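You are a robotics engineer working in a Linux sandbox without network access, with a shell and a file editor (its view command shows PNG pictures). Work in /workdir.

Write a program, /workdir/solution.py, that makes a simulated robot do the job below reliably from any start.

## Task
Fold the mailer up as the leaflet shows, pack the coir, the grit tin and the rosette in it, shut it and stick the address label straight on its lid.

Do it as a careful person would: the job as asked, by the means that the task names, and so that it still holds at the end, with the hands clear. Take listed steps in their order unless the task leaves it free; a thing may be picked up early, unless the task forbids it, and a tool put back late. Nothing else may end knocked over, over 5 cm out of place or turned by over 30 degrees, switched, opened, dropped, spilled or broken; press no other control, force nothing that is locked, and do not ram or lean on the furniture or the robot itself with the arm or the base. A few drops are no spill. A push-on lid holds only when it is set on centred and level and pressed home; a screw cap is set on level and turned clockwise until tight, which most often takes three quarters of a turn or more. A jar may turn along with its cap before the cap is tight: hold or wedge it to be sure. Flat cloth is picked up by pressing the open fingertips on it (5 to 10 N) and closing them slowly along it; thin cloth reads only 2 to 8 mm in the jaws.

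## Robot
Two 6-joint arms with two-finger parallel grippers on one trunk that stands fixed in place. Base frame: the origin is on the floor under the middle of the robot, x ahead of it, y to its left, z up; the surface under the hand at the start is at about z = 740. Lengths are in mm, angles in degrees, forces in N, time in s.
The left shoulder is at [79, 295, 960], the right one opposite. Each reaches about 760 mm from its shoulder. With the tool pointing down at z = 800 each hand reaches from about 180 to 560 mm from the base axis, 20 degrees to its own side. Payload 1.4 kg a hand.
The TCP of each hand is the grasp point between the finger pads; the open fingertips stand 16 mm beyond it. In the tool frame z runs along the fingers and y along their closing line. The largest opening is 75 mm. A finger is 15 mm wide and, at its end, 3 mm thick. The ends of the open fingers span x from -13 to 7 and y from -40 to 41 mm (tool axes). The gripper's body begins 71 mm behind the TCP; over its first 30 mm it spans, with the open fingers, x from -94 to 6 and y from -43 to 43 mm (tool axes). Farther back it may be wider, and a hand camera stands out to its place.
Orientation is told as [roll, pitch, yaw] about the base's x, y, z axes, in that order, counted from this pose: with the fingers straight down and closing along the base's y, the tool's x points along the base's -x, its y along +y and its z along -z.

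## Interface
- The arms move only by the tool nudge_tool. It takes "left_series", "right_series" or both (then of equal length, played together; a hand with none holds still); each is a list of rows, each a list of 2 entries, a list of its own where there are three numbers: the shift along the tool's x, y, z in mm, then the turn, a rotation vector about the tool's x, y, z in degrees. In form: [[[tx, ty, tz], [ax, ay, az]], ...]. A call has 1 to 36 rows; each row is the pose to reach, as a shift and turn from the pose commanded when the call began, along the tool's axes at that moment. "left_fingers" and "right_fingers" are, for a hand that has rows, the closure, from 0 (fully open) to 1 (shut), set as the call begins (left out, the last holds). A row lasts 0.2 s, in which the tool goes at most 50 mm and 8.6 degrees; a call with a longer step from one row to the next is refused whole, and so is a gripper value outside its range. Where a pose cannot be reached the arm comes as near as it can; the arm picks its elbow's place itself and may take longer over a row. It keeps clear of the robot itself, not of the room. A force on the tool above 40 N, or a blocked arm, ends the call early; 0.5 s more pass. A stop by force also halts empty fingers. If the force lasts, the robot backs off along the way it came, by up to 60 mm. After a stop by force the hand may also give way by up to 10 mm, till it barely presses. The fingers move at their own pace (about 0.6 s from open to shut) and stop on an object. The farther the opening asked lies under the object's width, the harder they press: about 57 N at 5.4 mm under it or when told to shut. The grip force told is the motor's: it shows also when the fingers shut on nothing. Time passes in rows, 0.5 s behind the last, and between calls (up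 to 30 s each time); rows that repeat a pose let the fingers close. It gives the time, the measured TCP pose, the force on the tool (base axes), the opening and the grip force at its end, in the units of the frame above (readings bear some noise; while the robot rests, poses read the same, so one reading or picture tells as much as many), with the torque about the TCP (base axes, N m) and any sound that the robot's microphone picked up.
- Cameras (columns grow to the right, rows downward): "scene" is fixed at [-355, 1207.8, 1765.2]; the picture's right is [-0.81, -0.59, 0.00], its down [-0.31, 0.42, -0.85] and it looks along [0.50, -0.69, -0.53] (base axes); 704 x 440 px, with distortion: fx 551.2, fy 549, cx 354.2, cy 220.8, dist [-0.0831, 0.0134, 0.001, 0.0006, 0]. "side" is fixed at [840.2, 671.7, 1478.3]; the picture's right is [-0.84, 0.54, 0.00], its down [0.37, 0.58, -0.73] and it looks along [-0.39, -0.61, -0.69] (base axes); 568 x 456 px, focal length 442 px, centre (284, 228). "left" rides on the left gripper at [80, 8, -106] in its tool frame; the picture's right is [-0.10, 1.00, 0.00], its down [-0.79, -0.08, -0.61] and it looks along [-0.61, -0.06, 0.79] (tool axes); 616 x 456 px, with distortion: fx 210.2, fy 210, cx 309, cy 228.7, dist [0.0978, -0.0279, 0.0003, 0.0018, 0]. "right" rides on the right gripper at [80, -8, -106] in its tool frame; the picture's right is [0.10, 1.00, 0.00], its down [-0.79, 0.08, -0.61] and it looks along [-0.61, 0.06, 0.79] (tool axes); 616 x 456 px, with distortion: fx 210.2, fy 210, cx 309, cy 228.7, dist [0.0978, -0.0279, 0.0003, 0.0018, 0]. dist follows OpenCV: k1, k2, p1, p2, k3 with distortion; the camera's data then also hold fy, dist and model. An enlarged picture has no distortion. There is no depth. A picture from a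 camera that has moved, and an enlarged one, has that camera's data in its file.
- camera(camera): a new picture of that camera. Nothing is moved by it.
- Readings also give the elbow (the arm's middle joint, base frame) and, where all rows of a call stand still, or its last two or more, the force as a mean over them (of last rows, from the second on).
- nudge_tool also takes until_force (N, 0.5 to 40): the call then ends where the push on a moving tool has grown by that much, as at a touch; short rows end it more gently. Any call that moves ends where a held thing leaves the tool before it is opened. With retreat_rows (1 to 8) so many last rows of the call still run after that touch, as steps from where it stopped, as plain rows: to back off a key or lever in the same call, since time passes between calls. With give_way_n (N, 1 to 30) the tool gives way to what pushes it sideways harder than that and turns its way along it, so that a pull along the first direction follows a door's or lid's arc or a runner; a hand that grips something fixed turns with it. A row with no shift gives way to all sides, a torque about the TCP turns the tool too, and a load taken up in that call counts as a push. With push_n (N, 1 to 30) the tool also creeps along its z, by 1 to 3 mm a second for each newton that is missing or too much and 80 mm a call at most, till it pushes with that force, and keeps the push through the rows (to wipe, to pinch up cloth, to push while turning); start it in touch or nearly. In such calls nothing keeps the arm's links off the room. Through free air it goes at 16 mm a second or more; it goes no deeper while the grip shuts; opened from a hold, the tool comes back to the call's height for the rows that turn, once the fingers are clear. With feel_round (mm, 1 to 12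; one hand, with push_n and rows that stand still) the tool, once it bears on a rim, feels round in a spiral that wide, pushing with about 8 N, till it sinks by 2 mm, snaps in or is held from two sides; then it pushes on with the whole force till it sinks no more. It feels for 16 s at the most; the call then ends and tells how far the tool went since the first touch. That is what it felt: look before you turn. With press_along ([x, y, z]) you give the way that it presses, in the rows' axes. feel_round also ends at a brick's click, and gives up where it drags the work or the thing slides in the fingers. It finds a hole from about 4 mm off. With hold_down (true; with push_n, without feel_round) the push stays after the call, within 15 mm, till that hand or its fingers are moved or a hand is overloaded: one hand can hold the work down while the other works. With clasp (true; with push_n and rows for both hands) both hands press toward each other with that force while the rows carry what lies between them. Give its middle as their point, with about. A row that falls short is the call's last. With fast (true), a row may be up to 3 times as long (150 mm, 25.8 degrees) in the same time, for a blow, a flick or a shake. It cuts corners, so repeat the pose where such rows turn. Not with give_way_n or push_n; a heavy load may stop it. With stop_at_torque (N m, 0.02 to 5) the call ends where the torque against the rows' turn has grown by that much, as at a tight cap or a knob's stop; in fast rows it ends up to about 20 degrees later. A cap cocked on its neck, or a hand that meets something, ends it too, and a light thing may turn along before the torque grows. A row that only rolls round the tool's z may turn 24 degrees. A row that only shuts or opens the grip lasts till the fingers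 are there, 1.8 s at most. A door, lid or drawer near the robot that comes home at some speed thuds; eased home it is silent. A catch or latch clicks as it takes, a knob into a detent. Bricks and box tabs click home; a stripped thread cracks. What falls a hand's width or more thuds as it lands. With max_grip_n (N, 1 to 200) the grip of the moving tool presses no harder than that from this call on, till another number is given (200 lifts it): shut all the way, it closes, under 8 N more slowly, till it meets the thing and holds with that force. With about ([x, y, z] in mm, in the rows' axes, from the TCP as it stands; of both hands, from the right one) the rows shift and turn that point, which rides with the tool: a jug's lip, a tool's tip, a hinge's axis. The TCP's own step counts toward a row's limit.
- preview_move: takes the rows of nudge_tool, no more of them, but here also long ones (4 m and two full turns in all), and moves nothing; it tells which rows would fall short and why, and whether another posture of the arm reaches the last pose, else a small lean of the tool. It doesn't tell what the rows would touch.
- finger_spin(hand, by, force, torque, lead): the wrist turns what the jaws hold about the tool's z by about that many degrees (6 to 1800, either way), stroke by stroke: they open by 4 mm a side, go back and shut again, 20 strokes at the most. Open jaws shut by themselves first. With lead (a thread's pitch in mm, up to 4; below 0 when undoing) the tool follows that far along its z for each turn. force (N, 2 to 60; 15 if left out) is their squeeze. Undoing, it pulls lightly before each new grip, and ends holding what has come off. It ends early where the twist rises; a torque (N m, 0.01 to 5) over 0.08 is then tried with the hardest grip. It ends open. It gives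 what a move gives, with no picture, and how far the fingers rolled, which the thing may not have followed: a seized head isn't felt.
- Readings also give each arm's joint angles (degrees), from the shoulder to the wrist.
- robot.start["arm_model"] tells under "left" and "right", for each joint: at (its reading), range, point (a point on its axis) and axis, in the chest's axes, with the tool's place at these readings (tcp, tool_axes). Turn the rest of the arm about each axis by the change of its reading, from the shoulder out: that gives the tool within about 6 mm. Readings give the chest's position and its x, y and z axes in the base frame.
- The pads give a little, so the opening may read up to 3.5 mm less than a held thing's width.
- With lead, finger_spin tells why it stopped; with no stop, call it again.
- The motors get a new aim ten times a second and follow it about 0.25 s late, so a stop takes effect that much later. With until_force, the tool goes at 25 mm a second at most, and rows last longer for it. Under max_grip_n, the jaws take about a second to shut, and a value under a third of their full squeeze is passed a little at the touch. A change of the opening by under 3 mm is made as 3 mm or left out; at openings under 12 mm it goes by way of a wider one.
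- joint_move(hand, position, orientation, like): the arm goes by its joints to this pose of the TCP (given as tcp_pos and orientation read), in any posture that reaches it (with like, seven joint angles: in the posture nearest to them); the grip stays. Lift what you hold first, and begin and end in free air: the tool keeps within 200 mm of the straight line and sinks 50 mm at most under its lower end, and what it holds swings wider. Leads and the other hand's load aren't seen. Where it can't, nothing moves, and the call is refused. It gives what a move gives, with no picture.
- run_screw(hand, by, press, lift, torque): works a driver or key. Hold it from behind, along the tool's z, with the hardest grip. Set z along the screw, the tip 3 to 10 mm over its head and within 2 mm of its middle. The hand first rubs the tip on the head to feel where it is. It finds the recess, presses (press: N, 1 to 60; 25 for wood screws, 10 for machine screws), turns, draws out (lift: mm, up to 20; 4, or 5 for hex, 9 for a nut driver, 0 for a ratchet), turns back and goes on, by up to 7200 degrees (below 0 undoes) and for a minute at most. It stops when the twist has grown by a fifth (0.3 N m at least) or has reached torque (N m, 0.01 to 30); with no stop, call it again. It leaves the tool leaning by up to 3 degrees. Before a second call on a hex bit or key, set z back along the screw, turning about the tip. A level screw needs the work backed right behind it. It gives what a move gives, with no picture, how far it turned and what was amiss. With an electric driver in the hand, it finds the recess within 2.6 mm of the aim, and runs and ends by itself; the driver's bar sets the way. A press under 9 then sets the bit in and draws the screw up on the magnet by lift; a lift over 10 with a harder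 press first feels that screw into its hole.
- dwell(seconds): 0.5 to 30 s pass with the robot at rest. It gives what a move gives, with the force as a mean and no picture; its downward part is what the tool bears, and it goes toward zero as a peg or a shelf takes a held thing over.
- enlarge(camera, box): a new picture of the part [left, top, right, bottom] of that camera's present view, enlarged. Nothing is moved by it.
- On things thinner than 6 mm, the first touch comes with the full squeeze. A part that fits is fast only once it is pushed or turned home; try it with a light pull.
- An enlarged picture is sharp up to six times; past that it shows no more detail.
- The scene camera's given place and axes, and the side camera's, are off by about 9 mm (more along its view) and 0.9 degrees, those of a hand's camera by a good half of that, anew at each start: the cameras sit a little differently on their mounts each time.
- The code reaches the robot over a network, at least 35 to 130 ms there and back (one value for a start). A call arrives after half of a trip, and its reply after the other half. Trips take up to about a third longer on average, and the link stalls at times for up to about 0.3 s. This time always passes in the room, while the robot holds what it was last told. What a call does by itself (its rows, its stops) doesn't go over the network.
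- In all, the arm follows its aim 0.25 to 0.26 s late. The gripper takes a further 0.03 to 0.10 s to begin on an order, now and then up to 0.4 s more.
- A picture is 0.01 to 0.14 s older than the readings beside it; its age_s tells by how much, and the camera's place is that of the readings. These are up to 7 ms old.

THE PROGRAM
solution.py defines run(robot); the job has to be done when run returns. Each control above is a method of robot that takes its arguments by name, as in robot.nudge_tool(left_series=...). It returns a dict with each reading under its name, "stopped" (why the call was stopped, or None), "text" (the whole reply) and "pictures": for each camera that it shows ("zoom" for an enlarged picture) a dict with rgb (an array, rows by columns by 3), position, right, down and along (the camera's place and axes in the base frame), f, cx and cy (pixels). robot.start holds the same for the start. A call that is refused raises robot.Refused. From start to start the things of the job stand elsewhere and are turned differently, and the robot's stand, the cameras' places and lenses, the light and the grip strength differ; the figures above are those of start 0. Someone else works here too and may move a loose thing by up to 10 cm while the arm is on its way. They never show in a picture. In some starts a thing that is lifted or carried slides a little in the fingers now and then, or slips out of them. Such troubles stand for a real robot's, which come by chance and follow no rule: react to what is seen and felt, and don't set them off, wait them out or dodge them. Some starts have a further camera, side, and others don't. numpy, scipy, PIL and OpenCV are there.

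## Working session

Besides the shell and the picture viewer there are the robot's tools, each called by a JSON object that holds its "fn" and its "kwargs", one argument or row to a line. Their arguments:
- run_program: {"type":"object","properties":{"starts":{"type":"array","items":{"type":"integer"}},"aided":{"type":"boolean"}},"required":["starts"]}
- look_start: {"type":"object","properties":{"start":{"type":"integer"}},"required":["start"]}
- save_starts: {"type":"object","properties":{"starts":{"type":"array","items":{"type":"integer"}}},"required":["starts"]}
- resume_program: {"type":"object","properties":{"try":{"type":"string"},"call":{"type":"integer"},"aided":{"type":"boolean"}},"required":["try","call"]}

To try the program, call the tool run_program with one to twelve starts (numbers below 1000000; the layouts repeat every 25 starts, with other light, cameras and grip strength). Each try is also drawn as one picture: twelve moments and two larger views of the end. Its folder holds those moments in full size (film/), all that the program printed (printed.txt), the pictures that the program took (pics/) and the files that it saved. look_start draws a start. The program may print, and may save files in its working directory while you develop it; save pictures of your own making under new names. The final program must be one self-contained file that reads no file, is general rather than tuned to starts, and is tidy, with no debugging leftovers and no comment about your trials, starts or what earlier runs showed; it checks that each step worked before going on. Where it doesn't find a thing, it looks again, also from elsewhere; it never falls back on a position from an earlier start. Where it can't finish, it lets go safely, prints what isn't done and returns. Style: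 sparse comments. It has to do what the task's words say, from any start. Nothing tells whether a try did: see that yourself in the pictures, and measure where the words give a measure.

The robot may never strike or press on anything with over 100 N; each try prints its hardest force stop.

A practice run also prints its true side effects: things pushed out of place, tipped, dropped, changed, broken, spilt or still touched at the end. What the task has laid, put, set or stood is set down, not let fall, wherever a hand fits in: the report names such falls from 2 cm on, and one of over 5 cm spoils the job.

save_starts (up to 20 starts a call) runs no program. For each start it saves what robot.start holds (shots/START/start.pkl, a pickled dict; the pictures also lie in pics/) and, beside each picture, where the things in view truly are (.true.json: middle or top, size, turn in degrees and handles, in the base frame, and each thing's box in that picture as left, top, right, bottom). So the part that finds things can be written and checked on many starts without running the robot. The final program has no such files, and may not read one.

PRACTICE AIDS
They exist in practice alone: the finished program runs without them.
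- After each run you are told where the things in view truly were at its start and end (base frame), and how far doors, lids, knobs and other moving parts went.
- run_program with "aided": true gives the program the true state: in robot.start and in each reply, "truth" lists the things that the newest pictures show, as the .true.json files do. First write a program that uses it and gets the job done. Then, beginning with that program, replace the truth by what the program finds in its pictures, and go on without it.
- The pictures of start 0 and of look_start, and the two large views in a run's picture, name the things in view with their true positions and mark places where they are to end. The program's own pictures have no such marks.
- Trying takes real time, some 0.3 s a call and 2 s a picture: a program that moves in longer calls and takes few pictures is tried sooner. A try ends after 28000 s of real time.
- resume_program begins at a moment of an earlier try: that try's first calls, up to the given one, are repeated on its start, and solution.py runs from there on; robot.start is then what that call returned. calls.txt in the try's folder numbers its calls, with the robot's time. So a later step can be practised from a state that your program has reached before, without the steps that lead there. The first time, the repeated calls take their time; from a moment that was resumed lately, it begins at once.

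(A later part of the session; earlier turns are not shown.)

```bash
cd /workdir && cat see.py kin.py
```

```text
from kin import *
class Cam:
    def __init__(s,p):
        s.rgb=p['rgb']; s.o=vec(*p['position'])
        s.R=Rotation.from_matrix(np.stack([p['right'],p['down'],p['along']],1)).as_matrix()
        s.f=vec(p['f'],p.get('fy',p['f'])); s.c=vec(p['cx'],p['cy']); s.dist=vec(*p.get('dist',[0]*5))
        I=np.log(s.rgb.astype(np.float32)+12); s.tone=I.mean(2); s.warm=I[...,0]-I[...,2]
        grey=(cv2.blur(s.warm,(3,3))<.2)&(s.tone<4.8)
        s.arm=cv2.dilate(cv2.morphologyEx(grey.astype(np.uint8),cv2.MORPH_OPEN,np.ones((7,7))),np.ones((9,9)))
        s.img=np.dstack([s.tone,1.6*cv2.GaussianBlur(s.warm,(0,0),.7),s.arm.astype(np.float32)])
    def px(s,X):
        d=(X-s.o)@s.R; z=np.maximum(d[...,2],1); x,y=np.clip(d[...,0]/z,-1.9,1.9),np.clip(d[...,1]/z,-1.9,1.9)
        k1,k2,p1,p2,k3=s.dist; r=np.minimum(x*x+y*y,3.2); g=1+k1*r+k2*r*r+k3*r**3
        return np.stack([x*g+2*p1*x*y+p2*(r+2*x*x),y*g+p1*(r+2*y*y)+2*p2*x*y],-1)*s.f+s.c
    def ray(s,uv):
        K=np.array([[s.f[0],0,s.c[0]],[0,s.f[1],s.c[1]],[0,0,1]])
        n=cv2.undistortPointsIter(np.array(uv,float).reshape(-1,1,2),K,s.dist,None,None,(3,40,1e-8))[:,0]
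        return (np.c_[n,np.ones(len(n))]@s.R.T).reshape(*np.shape(uv)[:-1],3)
    def on(s,uv,z): r=s.ray(uv); return s.o+r*(z-s.o[2])/r[...,2:]
    def at(s,uv,img=None):
        m=uv.reshape(len(uv),-1,2).astype(np.float32); img=s.img if img is None else img
        v=cv2.remap(img,m[...,0],m[...,1],cv2.INTER_LINEAR,borderValue=(0,0,1) if img is s.img else 0)
        return v.reshape(*uv.shape[:-1],*img.shape[2:])
def mirrored(P): return P+[(a,-b) for a,b in P[::-1]]
# name: parent, a point of the hinge, its axis, the flat outline
PARTS={'base':(None,(0,0),(0,1,0),mirrored([(-64,103),(64,103)])),
 'front':('base',(-64,0),(0,1,0),mirrored([(-133.5,100),(-64,100)])),
 'back':('base',(64,0),(0,-1,0),mirrored([(64,100),(133,100)])),
 'lid':('back',(133,0),(0,-1,0),mirrored([(133,93),(258,93)])),
 'tuck':('lid',(258,0),(0,-1,0),mirrored([(258,87),(298,87),(309,84),(317,76),(320,65)]))}
for g,k in ((1,'left'),(-1,'right')):
    for n,(parent,b,P) in {
        'front ear':('front',100,[(-67,100),(-67,157),(-71,161),(-116,161),(-128.5,136),(-131,100)]),
        'back ear':('back',100,[(67,100),(67,157),(71,161),(116,161),(128.5,136),(131,100)]),
        'wing':('lid',93,[(135,93),(136,100),(144,117),(161,137),(188,154),(230,154),(251,93)]),
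        'outer':('base',103,[(-66,103),(-66,173),(66,173),(66,103)]),
        'top':(k+' outer',172,[(-63,172),(-63,179),(63,179),(63,172)]),
        'inner':(k+' top',179,[(-62,179),(-58.5,246),(58.5,246),(62,179)])}.items():
        PARTS[k+' '+n]=(parent,(0,g*b),(g,0,0),[(a,g*v) for a,v in P])
NAMES=list(PARTS)
def chain(n): return [n]+chain(PARTS[n][0]) if n else []
MOVES=np.array([[m in chain(n) for m in NAMES] for n in NAMES])
CUT,CREASE,SLOT=0,1,2
def edgelets():
    E=[]
    def add(i,u,v,kind,out):
        n=max(1,round(np.linalg.norm(v-u)/13))
        E.extend(np.r_[i,kind,u+(v-u)*(j+.5)/n,0,(v-u)/n,0,out,0] for j in range(n))
    def along(n,u,v): return all(abs(np.cross(np.r_[w-PARTS[n][1],0],PARTS[n][2])[2])<1.5 for w in (u,v))
    for i,n in enumerate(NAMES):
        P=np.array(PARTS[n][3],float)
        for u,v in zip(P,np.roll(P,-1,0)):
            out=unit([u[1]-v[1],v[0]-u[0]]); out*=np.sign(out@(u-P.mean(0)))
            if i and along(n,u,v): add(i,u,v,CREASE,out)
            elif np.linalg.norm(u-v)>7.5 and not any(PARTS[m][0]==n and along(m,u,v) for m in NAMES): add(i,u,v,CUT,out)
    for a in (-34,34):
        for b in (-96.7,96.7):
            add(0,vec(a-12,b),vec(a+12,b),SLOT,vec(0,1))
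            for e in (-1,1): add(0,vec(a+13.2*e,b-1.2),vec(a+13.2*e,b+1.2),CUT,vec(-e,0))
    E=np.array(E)
    return E[:,0].astype(int),E[:,1].astype(int),E[:,2:5],E[:,5:8],E[:,8:]
PANEL,KIND,MID,SPAN,OUT=edgelets()
def sides(P):
    P=np.array(P,float); N=(np.roll(P,-1,0)-P)[:,::-1]*(1,-1); N/=np.linalg.norm(N,axis=1)[:,None]
    N*=np.sign(((P-P.mean(0))*N).sum(1))[:,None]
    return N,(N*P).sum(1)
SIDES=[sides(PARTS[n][3]) for n in NAMES]
class Mailer:
    def __init__(s,o,R,A={}): s.o=vec(*o); s.R=np.array(R); s.A={n:A.get(n,0.) for n in NAMES}
    def copy(s): return Mailer(s.o,s.R,s.A)
    def panels(s):
        P={}
        for n,(parent,p,axis,_) in PARTS.items():
            Rp,tp=P[parent] if parent else (s.R,s.o+1.5*s.R[:,2]); Q=rv(vec(*axis)*s.A[n]); p=vec(*p,0)
            P[n]=Rp@Q,tp+Rp@(p-Q@p)
        return np.array([v[0] for v in P.values()]),np.array([v[1] for v in P.values()])
    def edges(s,eye):
        "middles and spans of the edge pieces, on the faces that are turned to the eye"
        Q,t=s.panels(); Qe=Q[PANEL]; turn=lambda V:np.einsum('nij,nj->ni',Qe,V)
        X=turn(MID)+t[PANEL]; N=Qe[:,:,2]
        return X+1.5*N*np.sign(((eye-X)*N).sum(1))[:,None],turn(SPAN)
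    def hidden(s,eye,X,slack=5):
        out=np.zeros(len(X),bool); far=np.linalg.norm(X-eye,axis=1)
        for Q,t,(N,c) in zip(*s.panels(),SIDES):
            e=(eye-t)@Q; x=(X-t)@Q; k=e[2]/(e[2]-x[:,2]+1e-9); hit=e[:2]+(x[:,:2]-e[:2])*k[:,None]
            out|=(k>0)&((1-k)*far>slack)&(abs(x[:,2])>1.6)&((hit@N.T-c).max(1)<1.5)
        return out
def smooth(P,sigma,order=0):
    return gaussian_filter1d(P,sigma,1,order=order,mode='nearest')
def profiles(cam,box,reach):
    "for each visible edge piece, how much the picture looks like it at each distance across it"
    X,T=box.edges(cam.o); U=cam.px(X[:,None]+T[:,None]*np.linspace(-.4,.4,7)[:,None]); u=U[:,3]; t=U[:,6]-U[:,0]
    size=np.linalg.norm(t,axis=1); n=t[:,::-1]*(1,-1)/(size[:,None]+1e-9); H,W=cam.tone.shape
    ok=~box.hidden(cam.o,X)&(abs(u-(W/2,H/2))<(W/2-4,H/2-4)).all(1)&((X-cam.o)@cam.R[:,2]>30)&(size>.5)
    i=np.flatnonzero(ok); d=np.arange(-reach,reach+.1,.5)
    if not len(i): return i,u[i],n[i],d,np.zeros((0,len(d))),0
    P=cam.at(U[i,None]+n[i,None,None]*d[:,None,None]).mean(2)
    step=2*np.linalg.norm(smooth(P[...,:2],1.6,1),axis=2)
    scale=np.linalg.norm(cam.px(X[i]+box.panels()[0][PANEL[i]].transpose(0,2,1)[:,0]*OUT[i,:1]+box.panels()[0][PANEL[i]].transpose(0,2,1)[:,1]*OUT[i,1:2])-u[i],axis=1)
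    widths=np.array([2.5,4,6,9]); pick=abs(np.log(widths/(4.5*scale[:,None]+1e-3))).argmin(1)
    valley=np.stack([w*w*smooth(P[...,0],w,2) for w in widths])[pick,np.arange(len(i))]
    flat=(KIND[i]==SLOT)|(KIND[i]==CREASE)&(abs(np.array(list(box.A.values())))[PANEL[i]]<15)
    g=np.where(flat[:,None],np.maximum(valley,0)/np.where(KIND[i]==SLOT,.12,.02)[:,None],step/.05)
    peak=(g>=np.roll(g,1,1))&(g>np.roll(g,-1,1))&(smooth(P[...,2],2)<.02)
    apart=u[i,None]-u[i]; across=abs((apart*n[i]).sum(2)); along=abs((apart*t[i]).sum(2))/size[i]
    piled=((across<2.5)&(along<.3*(size[i]+size[i,None]))&(abs(n[i]@n[i].T)>.9)).sum(1)
    return i,u[i],n[i],d,peak*g*g/(1+g*g)*(np.minimum(1,.3+size[i]/8)/piled)[:,None],((cam.at(u[i,None])[:,0,2]<.1)/piled).sum()
def twists(box,X,i):
    "motion of points of the panels for a unit of each of the mailer's parameters"
    Q,t=box.panels(); J=np.zeros((len(X),3,5+len(NAMES))); J[:,:,:3]=np.eye(3)
    for k in range(3): J[:,:,3+k]=np.cross(np.eye(3)[k],X-box.o)*np.pi/180
    for k,n in enumerate(NAMES[1:],1):
        J[:,:,5+k]=np.cross(Q[k]@PARTS[n][2],X-t[k]-Q[k]@(*PARTS[n][1],0))*np.pi/180*MOVES[PANEL[i],k][:,None]
    return J
def grad(cam,X,n): return np.stack([((cam.px(X+e*.1)-cam.px(X))*n).sum(1)*10 for e in np.eye(3)],1)
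def fit(cam,box,B,sigmas=(6,4,2.5,1.5,1,.8),z=None):
    """Moves the mailer onto the picture's edges. The columns of B are the changes of
    (x, y, z, turn about x, y, z, hinge angles) that one standard deviation allows."""
    z=np.zeros(B.shape[1]) if z is None else z; now=moved(box,B@z)
    for sigma in sigmas:
        i,u,n,d,g,count=profiles(cam,now,int(2.5*sigma+8))
        if len(i)<8: return box,0.,0
        X=now.edges(cam.o)[0][i]; J=np.einsum('ni,nij->nj',grad(cam,X,n),twists(now,X,i))@B; z0=z
        for _ in range(6):
            w=g*np.exp(-.5*((d-(J@(z-z0))[:,None])/sigma)**2); total=w.sum(1)
            aim=(w@d)/(total+1e-9)+J@z0; k=total/(total+.3)/max(sigma,1.5)**2
            z=np.linalg.solve(J.T*k@J+np.eye(len(z)),J.T*k@aim)
        now=moved(box,B@z)
    good=(g*np.exp(-.5*((d-(J@(z-z0))[:,None])/sigma)**2)).max(1)
    now.info=J.T*k@J; now.good=(i,good); now.z=z; now.res=aim-J@z; now.u=u
    return now,good.sum()-z@z/4,count
def moved(box,v): return Mailer(box.o+v[:3],rv(v[3:6])@box.R,{n:box.A[n]+a for n,a in zip(NAMES,np.r_[0,v[6:]])})
def about(box,point,shift,turn):
    "parameter changes for shifts and for turns about a point"
    B=np.zeros((5+len(NAMES),6)); B[:3,:3]=np.eye(3)*shift; B[3:6,3:]=np.eye(3)*turn
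    B[:3,3:]=np.cross(np.eye(3),box.o-point).T*np.radians(turn)
    return B
def likeness(cam,box):
    i,u,n,d,g,count=profiles(cam,box,6)
    return (g*np.exp(-d*d/4)).max(1,initial=0).sum()-.15*count
def follow(cam,box,shift=8,tilt=0,**loose):
    """The mailer as a picture shows it, from a guess that may be off by the given spreads.
    Also gives the share of edges found and the spread that is left to each angle."""
    hinges=[loose.get(n.replace(' ','_'),1.5) for n in NAMES[1:]]; rigid=about(box,box.o,1,1)*(shift,shift,2*tilt,tilt,tilt,shift/2.5)
    B=np.c_[about(box,cam.o,1,.3),rigid,np.eye(5+len(NAMES))[:,6:]*hinges]; e=np.eye(B.shape[1])
    def worth(z): return likeness(cam,moved(box,B@z))-z@z/4
    def refine(z,sigmas):
        now=fit(cam,box,B,sigmas,z)[0]
        return getattr(now,'z',z)
    starts=[0*e[0]]+[g*e[k] for k in (6,7,9,10,11) for g in (-1.3,1.3) if norm(B[:,k])>2]
    z=max((refine(z,(6,3.5,2,1.2)) for z in starts),key=worth)
    for _ in range(2):
        for k,spread in enumerate(hinges,12):
            if spread>4:
                best=max((z+e[k]*(v-z[k]) for v in np.arange(-2.6,2.7,max(3/spread,.09))),key=worth)
                if abs(best[k]-z[k])*spread>2: z=max(z,refine(best,(2,1.2)),key=worth)
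        z=max(z,refine(z,(4,2.5,1.5,1)),key=worth)
    now,score,count=fit(cam,box,B,(1,.8),z)
    if not count: return box,0,None
    doubt=np.sqrt(np.diag(B[:,6:]@np.linalg.inv(now.info+e)[6:,6:]@B[:,6:].T))
    found=moved(box,B[:,6:]@now.z[6:])
    found.good=now.good  #D
    return found,score/(count+20),doubt
def draw(cam,box,scale=1):
    im=cv2.resize(cam.rgb,None,fx=scale,fy=scale,interpolation=cv2.INTER_CUBIC); X,T=box.edges(cam.o); ok=~box.hidden(cam.o,X)&((X-cam.o)@cam.R[:,2]>30)
    good=dict(zip(*box.good)) if hasattr(box,'good') else {}
    for j in np.flatnonzero(ok):
        a,b=(cam.px(X[j]+np.outer([-.25,.25],T[j]))+.5)*scale-.5
        cv2.line(im,tuple((a*16).astype(int)),tuple((b*16).astype(int)),(0,255,0) if good.get(j,0)>.3 else (255,0,255),1,cv2.LINE_AA,4)
    return im
def fingertips(cam,guess):
    "where the dark fingers end in a hand's picture, near the guessed pixels"
    out=[]; k=4
    for u in np.round(guess).astype(int):
        crop=cam.rgb[u[1]-30:u[1]+45,u[0]-40:u[0]+40].astype(np.float32)
        red=cv2.resize(cv2.GaussianBlur(crop[...,0],(0,0),.6),None,fx=k,fy=k,interpolation=cv2.INTER_CUBIC)
        level=(np.percentile(red[-60:],8)+np.median(red[:160]))/2
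        for _ in range(2):
            dark=cv2.morphologyEx((red<level).astype(np.uint8),cv2.MORPH_OPEN,np.ones((7,7)))
            n,label=cv2.connectedComponents(dark); low=label[-1][label[-1]>0]
            if not len(low): return None
            ys,xs=np.nonzero(label==np.bincount(low).argmax()); y=ys.min(); x=xs[ys<y+3*k].mean()
            if not (4*k<=y<54*k and 8*k<x<72*k): return None
            level=(np.percentile(red[y+5*k:y+20*k,int(x)-3*k:int(x)+3*k],15)+np.median(red[y-4*k:y+4*k,int(x)-8*k:int(x)+8*k]))/2
        out.append(u+(-40,-30)+(vec(x,y-.5)+.5)/k-.5)
    return np.array(out)
def overhead(cam,z,x,y,step,img=None):
    "The picture laid on the level plane at z; rows run along x and columns along y."
    X,Y=np.meshgrid(np.arange(*x,step),np.arange(*y,step),indexing='ij'); P=np.dstack([X,Y,X*0+z])
    return cam.at(np.where(((P-cam.o)@cam.R[:,2]>20)[...,None],cam.px(P),-9),img)
def blank_guesses(cam,count=3):
    "Places at which the outline of the flat blank parts greyer card from warmer wood."
    V=cv2.resize(overhead(cam,TABLE+3,(0,900),(-500,600),2.),None,fx=.5,fy=.5,interpolation=cv2.INTER_AREA)
    G=np.dstack(np.gradient(cv2.GaussianBlur(V[...,1],(0,0),1.2))); G*=(cv2.dilate(V[...,2],np.ones((3,3)))<.1)[...,None]/(norm(G,2)[...,None]+.03)
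    G=cv2.GaussianBlur(G.astype(np.float32),(0,0),1); found=[]; cut=(KIND==CUT)&(PANEL>0)
    for yaw in range(-48,49,3):
        Q=rv((0,0,yaw))[:2,:2]; K=np.zeros((171,171,2),np.float32); i=np.round(MID[cut,:2]@Q.T/4).astype(int)+85
        np.add.at(K,(i[:,0],i[:,1]),OUT[cut,:2]@Q.T)
        S=sum(cv2.filter2D(G[...,c],-1,K[...,c],borderType=cv2.BORDER_CONSTANT) for c in (0,1))[50:145,70:190]
        r,c=np.unravel_index(S.argmax(),S.shape); found.append((S.max(),201+4*r,-219+4*c,yaw))
    best=[]
    for f in sorted(found)[::-1]:
        if all(norm(vec(*f[1:])-b[1:])>12 for b in best): best.append(f)
    return [Mailer((x,y,TABLE),rv((0,0,yaw))) for _,x,y,yaw in best[:count]]
def ring(r,z): return [(r*cd(a),r*sd(a),z) for a in range(0,360,15)]
def slab(a,b,*heights): return [(u*a/2,v*b/2,z) for u in (-1,1) for v in (-1,1) for z in heights]
SHAPES={'coir':vec(*slab(64,44,1,22)),'grit tin':vec(*ring(25,22)),'rosette':vec(*ring(25,21),*ring(13,31),*ring(14,8)),'label':vec(*slab(92,100,0))}
FAN=vec(*ring(1,0))[:,:2]
def blobs(cam,name):
    "Outlines of the patches that have a thing's colour, judged against the wood's."
    I=np.log(cv2.GaussianBlur(cam.rgb,(0,0),.7)+12.); r,g,b=(I-np.median(I[cam.warm>=min(.5,cam.warm.max())],0)).transpose(2,0,1); green=g-.6*r-.4*b
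    masks=[green>.14] if name=='coir' else [green<-.11] if name=='rosette' else [(b-r>.34)&(b>v)&(green<.2) for v in (-.4,-.1,.2,.5)]
    for mask in masks:
        mask=cv2.morphologyEx(mask.astype(np.uint8),cv2.MORPH_OPEN,np.ones((2,2)),anchor=(0,0))
        mask=cv2.morphologyEx(np.roll(mask,(1,1),(0,1)),cv2.MORPH_CLOSE,np.ones((3,3)))
        yield from (c[:,0] for c in cv2.findContours(mask,cv2.RETR_EXTERNAL,cv2.CHAIN_APPROX_NONE)[0] if len(c)>20)
def find(cam,name,z):
    "Places (x, y, yaw) at which a thing that stands at height z fits the picture, each with its misfit in mm."
    shape=SHAPES[name]; found=[]
    def outline(v): return cam.px(shape@rv((0,0,v[2])).T+(*v[:2],z))
    for blob in blobs(cam,name):
        X=cam.on(blob.mean(0),z+shape[:,2].mean()); scale=norm(X-cam.o)/cam.f[0]; reach=(blob@FAN.T).max(0)
        if not (120<X[0]<780 and abs(X[1])<760 and (X-cam.o)@cam.R[:,2]>0): continue
        if not .5<cv2.contourArea(cv2.convexHull(blob))/cv2.contourArea(cv2.convexHull(outline((*X[:2],0)).astype(np.float32)))<1.7: continue
        def misfit(v): return np.r_[((outline(v)@FAN.T).max(0)+v[3]-reach)*scale,v[3]*2]
        turns={'coir':(0,45,90,135),'label':(-60,-20,20,60)}.get(name,(0,))
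        best=min((least_squares(misfit,(*X[:2],yaw,0),loss='soft_l1',x_scale=(1,1,1,.5),max_nfev=25) for yaw in turns),key=lambda f:f.cost)
        found.append((np.sqrt(np.mean(best.fun**2)),vec(*best.x[:2],(best.x[2]+90)%180-90)))
    return sorted(found,key=lambda f:f[0])
def hanging(dx,dy,turn,kink,sag,curl):
    "The corners of a label's free parts in the axes of the corner that is held."
    o,Q=vec(dx,dy-11,0),rv(UP*turn)@rv((0,kink,0)); corners=[]; end=30.7*vec(cd(curl),-sd(curl))
    for column,bend in enumerate((0,sag,curl)):
        Q=Q@rv((-bend,0,0)); line=[end+(30.7,0),(30.7,0),(0,0)]+[end*(-1,1)]*(column>0)
        corners+=[o+Q@(x,y,z) for x,z in line for y in (0,33.3)]; o=o+Q@(0,33.3,0)
    return np.array(corners)
def slip(cam,bend,Q):
    "Shift and turn of a label that hangs from a corner at bend with the axes Q, or None."
    mean,spread=vec(0,0,0,13,9,2),vec(5,5,6,6,5,2)
    def outline(z): return cam.px(hanging(*mean+spread*z[:6])@Q.T+bend+UP*z[6]*2)
    first=outline(np.zeros(7)); free=FAN@unit(cam.px(bend-15*Q[:,0])-first.mean(0))<.55; found=[]
    for blob in blobs(cam,'label'):
        if cv2.contourArea(blob)>1500 and norm(blob.mean(0)-first.mean(0))<70:
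            reach=(blob@FAN.T).max(0)
            found.append(least_squares(lambda z:np.r_[((outline(z)@FAN.T).max(0)-reach)[free],z],np.zeros(7),loss='soft_l1'))
    best=min(found,key=lambda f:f.cost,default=None)
    print('slip costs',[f.cost for f in found])  #D
    return spread[:3]*best.x[:3] if best and best.cost<14 else None
def table_end(cam):
    "The y at which the wood ends on the right, where a wall may stand."
    V=overhead(cam,TABLE,(230,700),(-850,-400),5.); known=V[...,2]<.1; warm=V[...,1]
    wood=(known&(warm>.7*np.percentile(warm[known],90))).sum(0)-.4*known.sum(0)
    return -850+5*np.cumsum(wood).argmin()
import numpy as np, cv2
from scipy.spatial.transform import Rotation
from scipy.optimize import least_squares
from scipy.ndimage import gaussian_filter1d
L,R='left','right'
SG={L:1,R:-1}
OTHER={L:R,R:L}
TABLE=740.
def vec(*v): return np.array(v,float)
def norm(v,axis=None): return np.linalg.norm(v,axis=axis)
def unit(v): return np.asarray(v,float)/norm(v)
def sd(a): return np.sin(np.radians(a))
def cd(a): return np.cos(np.radians(a))
def rv(v): return cv2.Rodrigues(np.radians(vec(*v)))[0]
def logR(Q): return np.degrees(Rotation.from_matrix(Q).as_rotvec())
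UP=vec(0,0,1)
DOWN=np.diag([-1.,1,-1])
TIP=vec(1,0,16)
EDGE=vec(7,0,16)
LIMITS=vec((-148,173),(-88,118),(2,175),(-88,88),(2,178),(-118,118))
STIFFNESS=vec(280,400,400,25,15,10)
def fk(h,q):
    "Points and axes of the six joints, then the TCP, and the tool's axes."
    y=300*SG[h]
    P=vec((60,y,919),(80,y,960),(80,y,1224),(325,y,1284),(325,y,1210),(325,y,1174.7),(281,y,1043.7))
    A=vec((0,0,-SG[h]),(0,1,0),(0,1,0),(0,1,0),(SG[h],0,0),(0,0,SG[h])); T=DOWN
    for i,angle in enumerate(q-vec(0,0,90,90,90,0)):
        Q=rv(A[i]*angle); P[i+1:]=P[i]+(P[i+1:]-P[i])@Q.T; A[i+1:]=A[i+1:]@Q.T; T=Q@T
    return P,A,T
def ik(h,p,T):
    "Joint angles for a pose, and the margin that is left to the limits."
    W=p+T@(-44,0,-166.3)-(60,300*SG[h],960); az=np.degrees(np.arctan2(W[1],W[0])); Q=rv((0,0,-az)); W=Q@W; T=Q@T
    pitch=np.degrees(np.arctan2(-T[0,2],-T[2,2])); side=np.degrees(np.arcsin(np.clip(T[1,2],-1,1)))
    x,z=W[0]-20+74*sd(pitch),W[2]+74*cd(pitch); upper,fore,far=264,np.hypot(245,60),np.hypot(x,z)
    bend=np.degrees(np.arccos(np.clip((far**2-upper**2-fore**2)/(2*upper*fore),-1,1)))
    q2=np.degrees(np.arctan2(x,z)-np.arctan2(fore*sd(bend),upper+fore*cd(bend))); q3=bend+13.76
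    Q=(rv((0,pitch,0))@rv((side,0,0))).T@T@DOWN
    q=vec(-SG[h]*az,q2,q3,180+pitch-q2-q3,90+SG[h]*side,SG[h]*np.degrees(np.arctan2(Q[1,0],Q[0,0])))
    return q,min((q-LIMITS[:,0]).min(),(LIMITS[:,1]-q).min(),(upper+fore-far)/2)
def axes(z,x):
    z=unit(z); x=unit(x-z*(x@z))
    return np.stack([x,np.cross(z,x),z],1)
# An arm's errors: joint offsets, shift and turn of its foot, shift and turn of its camera.
SPREAD=np.repeat([1.,2.5,4,.6,7,.5],3)
def true_pose(h,q,err):
    P,A,T=fk(h,q); sag=np.zeros(6)
    sag[3:5]=.0045*np.cross(A[3:5],P[6]+T@(-35,0,-95)-P[3:5])@-UP
    P,A,T=fk(h,q+err[:6]+sag); Q=rv(err[9:12])
    return P[1]+err[6:9]+Q@(P[6]-P[1]),Q@T
def read_pose(h,pose,err,rounds=2):
    "What the readings show when the tool truly is at this pose."
    p,T=pose
    for _ in range(rounds):
        q=ik(h,p,T)[0]; P,A,T0=fk(h,q); p1,T1=true_pose(h,q,err); p,T=pose[0]+P[6]-p1,T0@T1.T@pose[1]
    return p,T
```

```bash
cd /workdir && cat dev.py solution_play.py; cat ed.py; cat build.py
```

```text
import sys, pickle, glob, os, traceback
from bot import *
from PIL import Image
np.set_printoptions(precision=1,suppress=True,linewidth=200)
FULL={'front':'front wall','back':'back wall','lid':'lid','tuck':'tuck flap'}
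for k in SG: FULL.update({k+' '+a:k+' '+b for a,b in [('front ear',)*2,('back ear',)*2,('wing','lid wing'),('outer','outer wall'),('top','wall top'),('inner','inner wall')]})
def extra(r): return [l for l in r['text'].split('\n') if l and not l.startswith(('left_','right_','chest','time_s','left joints','right joints','head pan'))]
def short(n): return n if ' ' not in n else n[0].upper()+(''.join(w[0] for w in n.split()[1:]) if 'ear' in n else n.split()[1][:3])
def true_things(th,X=lambda p:p):
    def rim(c,yaw,a,b,z): return [X(vec(*c[:2],0)+rv(UP*yaw)@(u*a/2,v*b/2,740+z)) for u in np.linspace(-1,1,9) for v in np.linspace(-1,1,9) if max(abs(u),abs(v))==1]
    t=th['address label']; P=rim(t['centre']+rv(UP*(t['yaw']+90))[:,0]*37.7,t['yaw'],120,118,77)
    t=th['grit tin']; P+=rim(t['centre'],t['yaw'],100,260,9)+rim(t['centre'],t['yaw'],60,215,42)
    return np.array(P)
SABOTAGE=(); SABOTAGE_LID={79:1,81:2}
class Dev(Bot):
    n=0; clicks=0; gauge=None; seen={}; done='second_side'
    def __init__(s,robot):
        s.th={}; s.note(robot.start); super().__init__(robot)
    def note(s,r):
        for t in r.get('truth',[]): s.th[t['name']]=t
        if r.get('truth'):
            s.fresh={t['name'] for t in r['truth']}
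            if 'mailer' not in s.fresh and 'mailer' in s.th:
                Q,t=Mailer((0,0,0),np.eye(3),s.angles()).panels(); A,Bq=[],[]
                for n in ('front','back','left outer','right outer','lid'):
                    if 'mailer '+FULL[n] in s.fresh:
                        P=np.array(PARTS[n][3]); i=NAMES.index(n); A.append(complex(*(Q[i]@(*(P.min(0)+P.max(0))/2,0)+t[i])[:2])); Bq.append(complex(*s.th['mailer '+FULL[n]]['centre'][:2]))
                if len(A)>1 and np.std(A)>25:
                    A,Bq=np.array(A),np.array(Bq); k=((Bq-Bq.mean())*np.conj(A-A.mean())).sum(); k/=abs(k); c=Bq.mean()-k*A.mean()
                    s.th['mailer']=dict(s.th['mailer'],centre=[c.real,c.imag,741],yaw=np.degrees(np.angle(k))-90,tilt=0)
    def call(s,name,**kw):
        s.n+=1; r=super().call(name,**kw); s.note(r)
        if name=='preview_move': return r
        f=sys._getframe(1)
        while f.f_back and f.f_code.co_filename.endswith(('bot.py','dev.py')): via=f.f_code.co_name; f=f.f_back
        notes=[e[:6]+'..'+e[e.find('(row'):][:90] if 'out of reach' in e else e[:110] for e in extra(r) if 'stops so far' not in e and (name not in ('camera','enlarge') or 'heard' in e)]
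        hands=[h for h in SG if h+'_series' in kw]
        if hands or notes:
            T=s.truth() if s.gauge else Frame(380,0,0); out='%d %s:%d %s'%(s.n,f.f_code.co_name,f.f_lineno,via[:4])
            for h in hands: out+=' %s %d %d %d F %d %d %d w%.3g'%(h[0].upper(),*T.local(h,s.tip(h)).round(),*(T.axes(h).T@s.force(h)).round(),round(s.width(h),1))
            if s.gauge:
                if not hasattr(s,'told'): s.told={}
                now=s.angles()|{'x':T.o[0],'y':T.o[1],'yaw':T.yaw,'tilt':s.th['mailer']['tilt']}
                for n,a in now.items():
                    if abs(a-s.told.get(n,0))>=2: s.told[n]=a; out+=' %s=%.0f'%(short(n),a)
            t=s.th.get('address label')
            if t and 'address label' in s.fresh and s.gauge and f.f_code.co_name in ('peel','stick','press','dab'):
                F=s.seen['label'] if f.f_code.co_name=='peel' else T; now='lab %d %d %d r%.0f t%.0f %s'%(*F.local(L,s.X(t['centre'])),t['yaw']+90-F.yaw,t['tilt'],t.get('foot_top_z',''))
                if now!=getattr(s,'lab',''): s.lab=now; out+=' '+now
            print(out,*['!! '+e for e in notes])
        return r
    def judge(s,h,cam,shift,tilt,loose,box,share):
        true=s.model() if s.gauge else box; f=sys._getframe(2)
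        while f.f_code.co_filename.endswith('eye.py'): f=f.f_back
        os.makedirs('looks',exist_ok=True); pickle.dump((h,cam.rgb,cam.o,cam.R,cam.f,cam.c,cam.dist,s.box,shift,tilt,loose,true,[n for n,f in FULL.items() if 'mailer '+f in s.fresh]),open('looks/%03d.pkl'%s.n,'wb'))
        print('%d %s:%d LOOK %s q%.2f err %d %d r%.1f t%.0f'%(s.n,f.f_code.co_name,f.f_lineno,h[0].upper(),share,*(true.R.T@(box.o-true.o))[:2].round(),logR(true.R.T@box.R)[2],norm(logR(true.R.T@box.R)[:2])),' '.join('%s=%.0f/%.0f%s'%(short(n),box.A[n],true.A[n],'' if 'mailer '+FULL[n] in s.fresh else '?') for n in NAMES[1:] if loose.get(n.replace(' ','_'),0)>3 or abs(box.A[n]-true.A[n])>6 and 'mailer '+FULL[n] in s.fresh))
    def judge_thing(s,name,place,cam):
        t=s.th.get('address label' if name=='label' else name); os.makedirs('looks',exist_ok=True); pickle.dump((name,cam.rgb,cam.o,cam.R,cam.f,cam.c,cam.dist,t and s.X(t['centre'])),open('looks/%03d%s.pkl'%(s.n,name[0]),'wb'))
        if place is None or t is None: return print(s.n,'SPY',name,place and place.o[:2])
        print(s.n,'SPY',name,'err',(place.o-s.X(t['centre']))[:2].round(1),'r%.1f'%((place.yaw-t['yaw']-90*(name=='label')-logR(s.gauge[0])[2]+90)%180-90) if name in ('coir','label') else '',t['centre'],t['tilt'])
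    def sabotage(s,h):
        k=int(os.getcwd().split('start')[-1]); hit=k%25 in SABOTAGE and h==s.first and not hasattr(s,'spoilt')
        if hit: s.spoilt=1; print('SABOTAGE')
        return hit
    def sabotage_lid(s):
        k=int(os.getcwd().split('start')[-1]); s.lids=getattr(s,'lids',0)+1
        return SABOTAGE_LID.get(k)==s.lids
    def true_things(s):
        import t1
        here=os.getcwd(); os.chdir('/workdir'); th=t1.things(int(here.split('start')[-1])%25); os.chdir(here)
        return true_things(th,s.X)
    def set_gauge(s,box):
        if 'mailer' not in s.th: return
        m=s.th['mailer']; Q=box.R@rv((0,0,-m['yaw']-90)); s.gauge=Q,box.o-Q@(*m['centre'][:2],740); print('gauge',box.o[:2]-m['centre'][:2],logR(Q)[2].round(1))
    def X(s,p): return s.gauge[0]@p+s.gauge[1] if s.gauge else vec(*p)
    def truth(s):
        m=s.th['mailer']; return Frame(*s.X(m['centre'])[:2],m['yaw']+90+logR(s.gauge[0])[2])
    def angles(s): return {n:s.th['mailer '+f]['now'] for n,f in FULL.items() if 'mailer '+f in s.th}
    def st(s,M,tag,h,*names,at=TIP,side=None):
        if 'mailer' not in s.th: return print(tag,h[0],M.local(h,s.tip(h,at)).round(),'F',s.force(h).round(),'w%.0f'%s.width(h))
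        T=s.truth(); d=M.R.T@(T.o-M.o); full=lambda n:'mailer '+FULL.get(n,FULL.get((side or h)+' '+n))
        A=' '.join('%s=%s'%(''.join(w[0] for w in n.split()) if ' ' in n else n[:3],'%.0f'%s.th[full(n)]['now'] if full(n) in s.fresh else '?') for n in names)
        print(tag,h[0],M.local(h,s.tip(h,at)).round().astype(int),'F',(M.axes(h).T@s.force(h)).round().astype(int),'w%.0f'%s.width(h),A,'M %.0f %.0f r%.0f t%.0f'%(*d[:2],T.yaw-M.yaw,s.th['mailer']['tilt']))
    def all(s): print('  ALL',' | '.join(f"{n} {a:.0f}" for n,a in s.angles().items() if abs(a)>2),'| M',s.truth().o[:2],'%.0f'%s.truth().yaw)
    def pic(s,cam,name=None):
        p=s.call('camera',camera=cam)['pictures'][cam]
        if name: Image.fromarray(p['rgb']).save(name+'.png')
        return p
    def zoom(s,cam,X,w,name):
        if not hasattr(s,'cams'): s.cams={}
        if cam not in s.cams: s.cams[cam]=Cam(s.pic(cam))
        c=s.cams[cam].px(X); H,W=s.cams[cam].rgb.shape[:2]; h=w*H/W; x=np.clip(c[0],w,W-w); y=np.clip(c[1],h,H-h)
        Image.fromarray(s.call('enlarge',camera=cam,box=[int(x-w),int(y-h),int(x+w),int(y+h)])['pictures']['zoom']['rgb']).save(name+'.png')
    def model(s):
        T=s.truth(); m=s.th['mailer']; box=Mailer(T.o,T.R,s.angles())
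        if m['tilt'] or any(s.th.get(k,{'centre':[0,0,0]})['centre'][2]>746 for k in ('mailer','mailer front wall') if k in s.fresh and s.th[k].get('now',0)<3):
            def off(v):
                b=Mailer(T.o+v[:3],T.R@rv(v[3:]),box.A); Q,t=b.panels(); out=[]
                for n,f in [('base',0),*FULL.items()]:
                    k='mailer '+f if f else 'mailer'
                    if k in s.fresh and n.split()[-1] in ('base','front','back','outer','inner','top'):
                        P=np.array(PARTS[n][3]); i=NAMES.index(n); out+=list(Q[i]@(*(P.min(0)+P.max(0))/2,0)+t[i]-s.X(s.th[k]['centre']))
                return np.r_[out,v*.05]
            v=least_squares(off,np.zeros(6)).x; box=Mailer(T.o+v[:3],T.R@rv(v[3:]),box.A)
        return box
    def keep(s,h,tag):
        shot=s.shot(h); pickle.dump((shot.h,shot.cam.rgb,*shot.place(s.err[h]),s.model(),[n for n,f in FULL.items() if 'mailer '+f in s.fresh]),open('/workdir/keep/%s_%s.pkl'%(os.getcwd().split('/')[-1][:3]+'%d'%s.last['time_s'],tag),'wb'))
    def keep_label(s,h,tag):
        cam=s.shot(h).view(s.err); Image.fromarray(cam.rgb).save(tag+'.png'); t=s.th['address label']
        pickle.dump((cam.rgb,cam.o,cam.R,cam.f,cam.c,cam.dist,s.pose(R),s.slew,s.box,s.model(),s.X(t['centre']),t),open('/workdir/keep/label_%s_%s.pkl'%(os.getcwd().split('/')[-1][:3],tag),'wb'))
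    def __getstate__(s): return {k:v for k,v in s.__dict__.items() if k!='robot'}
def key(r): return '/workdir/ck/%.1f_%.1f_%.1f.pkl'%(r['time_s'],*r['left_tcp_pos'][:2])
def mark(B,stage):
    B.stage=stage; os.makedirs('/workdir/ck',exist_ok=True); pickle.dump(B,open(key(B.last),'wb')); print('== %s /%d t=%.0f'%(stage,B.n,B.last['time_s']))
def begin(robot):
    sys.stdout=open('log.txt','w',buffering=1)
    if robot.start['time_s']==0: B=Dev(robot); B.stage=None; return B
    now=vec(robot.start['time_s'],*robot.start['left_tcp_pos'][:2]); far=lambda f: round(norm((vec(*map(float,f.split('/')[-1][:-4].split('_')))-now)*(.5,1,1)),2)
    fs=[f for f in glob.glob('/workdir/ck/*.pkl') if far(f)<3]
    if not fs:
        f=max([f for f in glob.glob('/workdir/ck/*.pkl') if float(f.split('/')[-1].split('_')[0])<now[0]],key=os.path.getmtime); print('older',f)
        B=pickle.load(open(f,'rb')); B.robot=robot; B.last=robot.start; B.note(robot.start); B.sync(L,R); return B
    B=pickle.load(open(min(fs,key=far),'rb')); B.robot=robot; return B
def play(robot,steps,until=None,first=None,tries=2):
    import job
    B=begin(robot); flat=[(f.__name__,g) for g,fs in steps.items() for f in fs]; names=[n for n,g in flat]
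    if B.stage=='end': B.stage=B.done and names[names.index(B.done)+1]
    if first: B.stage=first
    i=names.index(B.stage) if B.stage else 0; fails={}
    while i<len(flat):
        n,g=flat[i]; mark(B,n)
        if n==until: return
        try: getattr(job,n)(B); B.done=n; i+=1
        except Exception as e:
            if not isinstance(e,Failed): print('CRASH',traceback.format_exc()[-700:])
            print('FAILED',n,e); B.all(); fails[g]=fails.get(g,0)+1
            for h in SG: B.pic(h,'z%d%s'%(sum(fails.values()),h[0]))
            try:
                job.release(B)
                if fails[g]>=tries: return print('GAVE UP')
                if B.first: job.take_stock(B)
            except Exception as e: return print('FAILED stock',e)
            i=names.index(steps[g][0].__name__)
    mark(B,'end')
import sys; sys.path.insert(0,'/workdir')
from dev import *
from job import *
def run(robot): play(robot,STEPS)
import re
class Src:
    def __init__(s,f): s.f=f; s.s=open(f).read()
    def rep(s,a,b,cnt=1):
        assert a in s.s,a
        s.s=s.s.replace(a,b,cnt); s.save()
    def func(s,name,new):
        m=re.search(r'^def %s\(.*?(?=^\S|\Z)'%name,s.s,re.S|re.M); assert m,name
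        s.s=s.s[:m.start()]+new.lstrip('\n')+s.s[m.end():]; s.save()
    def save(s): open(s.f,'w').write(s.s)
J,E,BOT,SEE=Src('job.py'),Src('eye.py'),Src('bot.py'),Src('see.py')
"Builds the self-contained program from the modules."
import ast,re,sys,tokenize,io
HEAD='''"""Folds a mailer, packs three goods in it, shuts it and labels it.

The flat blank serves as a calibration target for both arms. From then on, a hinged model of the
mailer is fitted to the hand cameras' pictures, and all moves are planned in the mailer's own axes.
"""
import re

import cv2
import numpy as np
from scipy.ndimage import gaussian_filter1d
from scipy.optimize import least_squares
from scipy.spatial.transform import Rotation
'''
TITLES={'kin':'The arms','see':'Pictures and the model of the mailer','bot':'Moving the hands','eye':'Finding things','job':'The job'}
WIDTH=110
class Self(ast.NodeTransformer):
    def visit_ClassDef(s,node):
        for n in ast.walk(node):
            if isinstance(n,ast.Name) and n.id=='s': n.id='self'
            if isinstance(n,ast.arg) and n.arg=='s': n.arg='self'
        return node
def wrap(line):
    "Breaks a long line after commas, or before keywords, as far outside as can be."
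    if len(line)<=WIDTH or line.lstrip().startswith(('#','"""')): return [line]
    indent=len(line)-len(line.lstrip()); toks=[]; stack=[]
    try:
        for t in tokenize.generate_tokens(io.StringIO(line.lstrip()).readline): toks.append(t)
    except (tokenize.TokenError,IndentationError): pass
    cuts=[]
    for t in toks:
        a,b=t.start[1]+indent,t.end[1]+indent
        if t.type==tokenize.OP and t.string in '([{': stack.append(b); cuts.append((b,tuple(stack),2.6))
        elif t.type==tokenize.OP and t.string in ')]}': stack.pop()
        elif stack and t.string==',' and t.type==tokenize.OP: cuts.append((b+1,tuple(stack),0))
        elif stack and t.type==tokenize.NAME and t.string in ('for','if','else','and','or'): cuts.append((a,tuple(stack),-.3 if t.string=='for' else .3))
        elif stack and t.type==tokenize.OP and t.string in ('+','-','&') and line[b]==' ': cuts.append((a,tuple(stack),.7))
    import functools
    @functools.cache
    def best(pos,pad,opens):
        if len(line)-pos+pad<=WIDTH: return 0,(' '*pad+line[pos:],)
        found=(1000+len(line)-pos+pad,(' '*pad+line[pos:],))
        for at,st,cost in cuts:
            if at<=pos+6 or at-pos+pad>WIDTH+1: continue
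            cols=dict(opens); cols.update({o:o-pos+pad for o in st if o>pos})
            if at==st[-1]: cols[at]=(pad if pad else indent)+4
            new=cols[st[-1]]
            if new>WIDTH-25: continue
            c,rest=best(at,new,tuple((o,cols[o]) for o in st)); c+=3+cost+1.1*len(st)+(WIDTH-(at-pos+pad))/90+max(0,new-60)/12
            if c<found[0]: found=c,((' '*pad+line[pos:at]).rstrip(),)+rest
        return found
    return list(best(0,0,())[1])
out=[HEAD]
for m,title in TITLES.items():
    src=[l for l in open(m+'.py').read().split('\n') if not l.endswith('#D') and not re.match(r'(from|import) ',l)]
    src=[re.sub(r'^(\s*)#(.*)',lambda g:g[1]+'COMMENT(%r)'%g[2],l) for l in src]
    tree=Self().visit(ast.parse('\n'.join(src))); tree.body=[n for n in tree.body if getattr(n,'name','')!='draw']
    text='\n\n# ---- %s ----\n'%title; prev='def'; glue=False
    for n in tree.body:
        kind='def' if isinstance(n,(ast.FunctionDef,ast.ClassDef)) else 'other'; code=ast.unparse(n)
        code=re.sub(r'\n\n+(\s{8,}def )',r'\n\1',code); code=re.sub(r'(?<=:)\n\n(    def )',r'\n\1',code)
        text+=('' if glue else '\n\n' if 'def' in (kind,prev) else '')+code+'\n'; prev=kind; glue=code.startswith('COMMENT')
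    out.append(text.replace('----\n\n\n','----\n\n',1))
text=re.sub(r'COMMENT\((.*)\)$',lambda g:'#'+ast.literal_eval(g[1]),''.join(out),flags=re.M)
text='\n'.join(part for line in text.split('\n') for part in wrap(line))
ast.parse(text); open(sys.argv[1] if sys.argv[1:] else 'final.py','w').write(text)
print(len(text.split('\n')),'lines;',sum(len(l)>WIDTH for l in text.split('\n')),'long')
```

```bash
cd /workdir && ls runs/181_start79 runs/181_start79/looks | head -120; W=160 ./sg 181_start79 pack | head -90
```

```text
runs/181_start79:
calls.txt
film
film.png
log.txt
looks
pics
printed.txt
solution.py
z1l.png
z1r.png
z2l.png
z2r.png

runs/181_start79/looks:
027c.pkl
027g.pkl
027r.pkl
029c.pkl
029g.pkl
031l.pkl
034.pkl
045.pkl
048.pkl
065.pkl
092.pkl
106.pkl
117.pkl
122.pkl
124.pkl
130.pkl
135.pkl
138.pkl
141.pkl
145.pkl
147.pkl
158.pkl
161.pkl
168.pkl
173.pkl
177.pkl
210.pkl
221.pkl
224.pkl
256.pkl
259c.pkl
271.pkl
274.pkl
281g.pkl
294.pkl
297.pkl
304r.pkl
316.pkl
317c.pkl
317g.pkl
317r.pkl
319r.pkl
321r.pkl
323r.pkl
325r.pkl
327r.pkl
329r.pkl
331r.pkl
333r.pkl
335r.pkl
338r.pkl
341r.pkl
343r.pkl
345r.pkl
347r.pkl
349r.pkl
351r.pkl
353r.pkl
355r.pkl
357r.pkl
362.pkl
363c.pkl
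363g.pkl
363r.pkl
365r.pkl
367r.pkl
369r.pkl
371r.pkl
373r.pkl
375r.pkl
377r.pkl
379r.pkl
381r.pkl
384r.pkl
387r.pkl
389r.pkl
391r.pkl
393r.pkl
395r.pkl
397r.pkl
399r.pkl
401r.pkl
403r.pkl
408.pkl
409c.pkl
409g.pkl
409r.pkl
411r.pkl
413r.pkl
415r.pkl
417r.pkl
419r.pkl
421r.pkl
423r.pkl
425r.pkl
427r.pkl
430r.pkl
433r.pkl
435r.pkl
437r.pkl
439r.pkl
441r.pkl
443r.pkl
445r.pkl
447r.pkl
== pack /256 t=492
257 aside:366 trav L -26 263 112 F 0 0 2 w30.2
258 close_in:100 trav L -154 479 85 F 3 4 0 w75.1
259 SPY coir err [1.8 5.5] r-0.5 [260.0, 475.0, 760.0] 0
260 fetch:359 go L -154 481 51 F 1 0 3 w68
261 fetch:359 sett L -152 483 46 F -3 -1 3 w68
262 fetch:359 sett L -148 483 46 F -4 -2 2 w68
263 fetch:359 go L -150 483 17 F -1 1 3 w68
264 fetch:359 feel L -150 483 13 F -2 0 6 w67.9
265 fetch:361 go L -149 484 15 F 2 2 -4 w68
266 fetch:361 jaws L -151 483 15 F 2 2 -1 w43.2
267 fetch:362 go L -145 486 72 F 0 2 -3 w43.2
268 aside:366 trav L -19 269 104 F -6 1 -1 w43.2
269 aside:366 trav L -21 266 107 F 1 0 -4 w43.2
270 approach:74 trav L 0 -65 104 F -7 8 -1 w43.2
271 put:369 LOOK R q0.37 err -2 -1 r-0.2 t0 
272 put:369 sett L -5 -57 100 F 8 -8 0 w43.2
273 put:369 sett L -1 -61 107 F 3 -3 0 w43.2
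274 put:369 LOOK L q0.41 err -2 1 r-0.3 t0 
275 put:371 go L -6 -57 19 F 0 0 3 w43.2
276 put:374 go L -6 -57 16 F -6 6 3 w43.2
277 put:375 jaws L -6 -57 15 F -6 6 2 w51.1
278 put:375 go L 2 -51 115 F 0 0 -3 w51.1
279 aside:366 trav L -19 265 114 F 5 -1 -2 w51.1
280 close_in:100 trav L -66 454 87 F -3 -2 2 w75.1
281 SPY grit tin err [1.4 1.6]  [343.0, 457.0, 760.0] 0
282 fetch:359 go L -65 453 52 F -2 0 2 w75.1
283 fetch:359 sett L -64 453 47 F 0 1 1 w75.1
284 fetch:359 sett L -64 453 46 F 0 1 2 w75.1
285 fetch:359 go L -66 452 17 F -1 0 4 w75.1
286 fetch:359 sett L -66 452 16 F -4 -1 1 w75.1
287 fetch:359 feel L -66 452 13 F -4 -2 5 w74.9
288 fetch:359 feel L -66 452 13 F -5 -2 9 w74.9
289 fetch:361 go L -66 452 14 F 0 0 -1 w74.9
290 fetch:361 jaws L -64 454 15 F 0 0 -1 w49.7
291 fetch:362 go L -60 455 72 F 0 1 -3 w49.7
292 aside:366 trav L -17 267 106 F -6 1 -2 w49.7
293 approach:74 trav L -1 9 101 F -8 6 -1 w49.7
294 put:369 LOOK R q0.41 err -2 -1 r-0.5 t0 Linn=91/97
295 put:369 sett L -1 11 103 F 2 -3 -1 w49.7
296 put:369 sett L -2 12 104 F 6 -5 -2 w49.7
297 put:369 LOOK L q0.29 err -1 4 r-0.5 t0 Linn=91/97
298 put:371 go L -5 18 16 F -2 1 2 w49.7
299 put:374 go L -4 8 12 F -7 6 0 w49.7
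300 put:375 jaws L -4 8 12 F -1 1 1 w57.8
301 put:375 go L 0 11 113 F 0 -1 -3 w57.8 lid=-14
302 aside:366 trav L -16 272 112 F 5 0 -2 w57.8
303 close_in:100 trav L 15 439 83 F -7 -2 0 w74.7
304 SPY rosette err [2.4 3.8]  [424.0, 438.0, 766.0] 0
305 fetch:359 go L 15 440 49 F 1 0 2 w66.8
306 fetch:359 sett L 16 438 45 F 1 0 3 w66.8
307 fetch:359 go L 16 438 17 F -1 0 3 w66.8
308 fetch:359 feel L 15 438 12 F -3 -1 6 w66.4
309 fetch:361 go L 15 438 13 F 0 0 3 w66.6
310 fetch:361 jaws L 17 439 13 F -3 -1 2 w44.3
311 fetch:362 go L 17 439 69 F 0 1 0 w19.4 !! row 5 (left hand): the held thing left the tool
the rosette slipped
312 pack:406 jaws L 17 440 69 F 0 0 0 w31.7
313 rise:376 go L 21 441 102 F 1 0 -2 w31.7
314 aside:366 trav L -19 271 109 F 5 0 -1 w31.7
315 approach:74 trav L -17 24 137 F -2 4 0 w0
316 unpacked:386 LOOK L q0.48 err -1 -2 r-0.8 t0 
317 SPY coir err [ 1.  -4.5] r-0.6 [399.0, -44.0, 754.0] 0
317 SPY grit tin err [-0.4 -3.2]  [403.0, 17.0, 754.0] 0
317 SPY rosette None
318 scout:89 trav L -8 380 195 F -6 -1 -2 w0
319 SPY rosette None
320 scout:89 trav L -116 380 195 F -1 -1 1 w0
321 SPY rosette None
322 scout:89 trav L 37 290 196 F -8 1 -2 w0
323 SPY rosette None
324 scout:89 trav L -31 480 194 F 5 3 2 w0
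325 SPY rosette None
326 scout:89 trav L -69 370 196 F -6 -3 -2 w0
327 SPY rosette None
328 scout:89 trav L 25 248 193 F 6 0 2 w0
329 SPY rosette None
330 scout:89 trav L -130 261 195 F 3 0 0 w0
331 SPY rosette None
332 scout:89 trav L 56 408 194 F -5 -1 -1 w0
333 SPY rosette None
334 scout:89 trav L -135 471 195 F -1 1 2 w0
335 SPY rosette None
336 aside:366 trav L -20 265 112 F -5 0 0 w0
337 close_in:100 trav L 18 437 80 F -7 -3 0 w74.5
338 SPY rosette None
339 close_in:102 go L 21 437 141 F 1 0 -4 w74.5
340 scout:89 trav L -11 379 195 F 5 2 2 w0
341 SPY rosette None
342 scout:89 trav L -118 379 196 F 0 -1 2 w0
```

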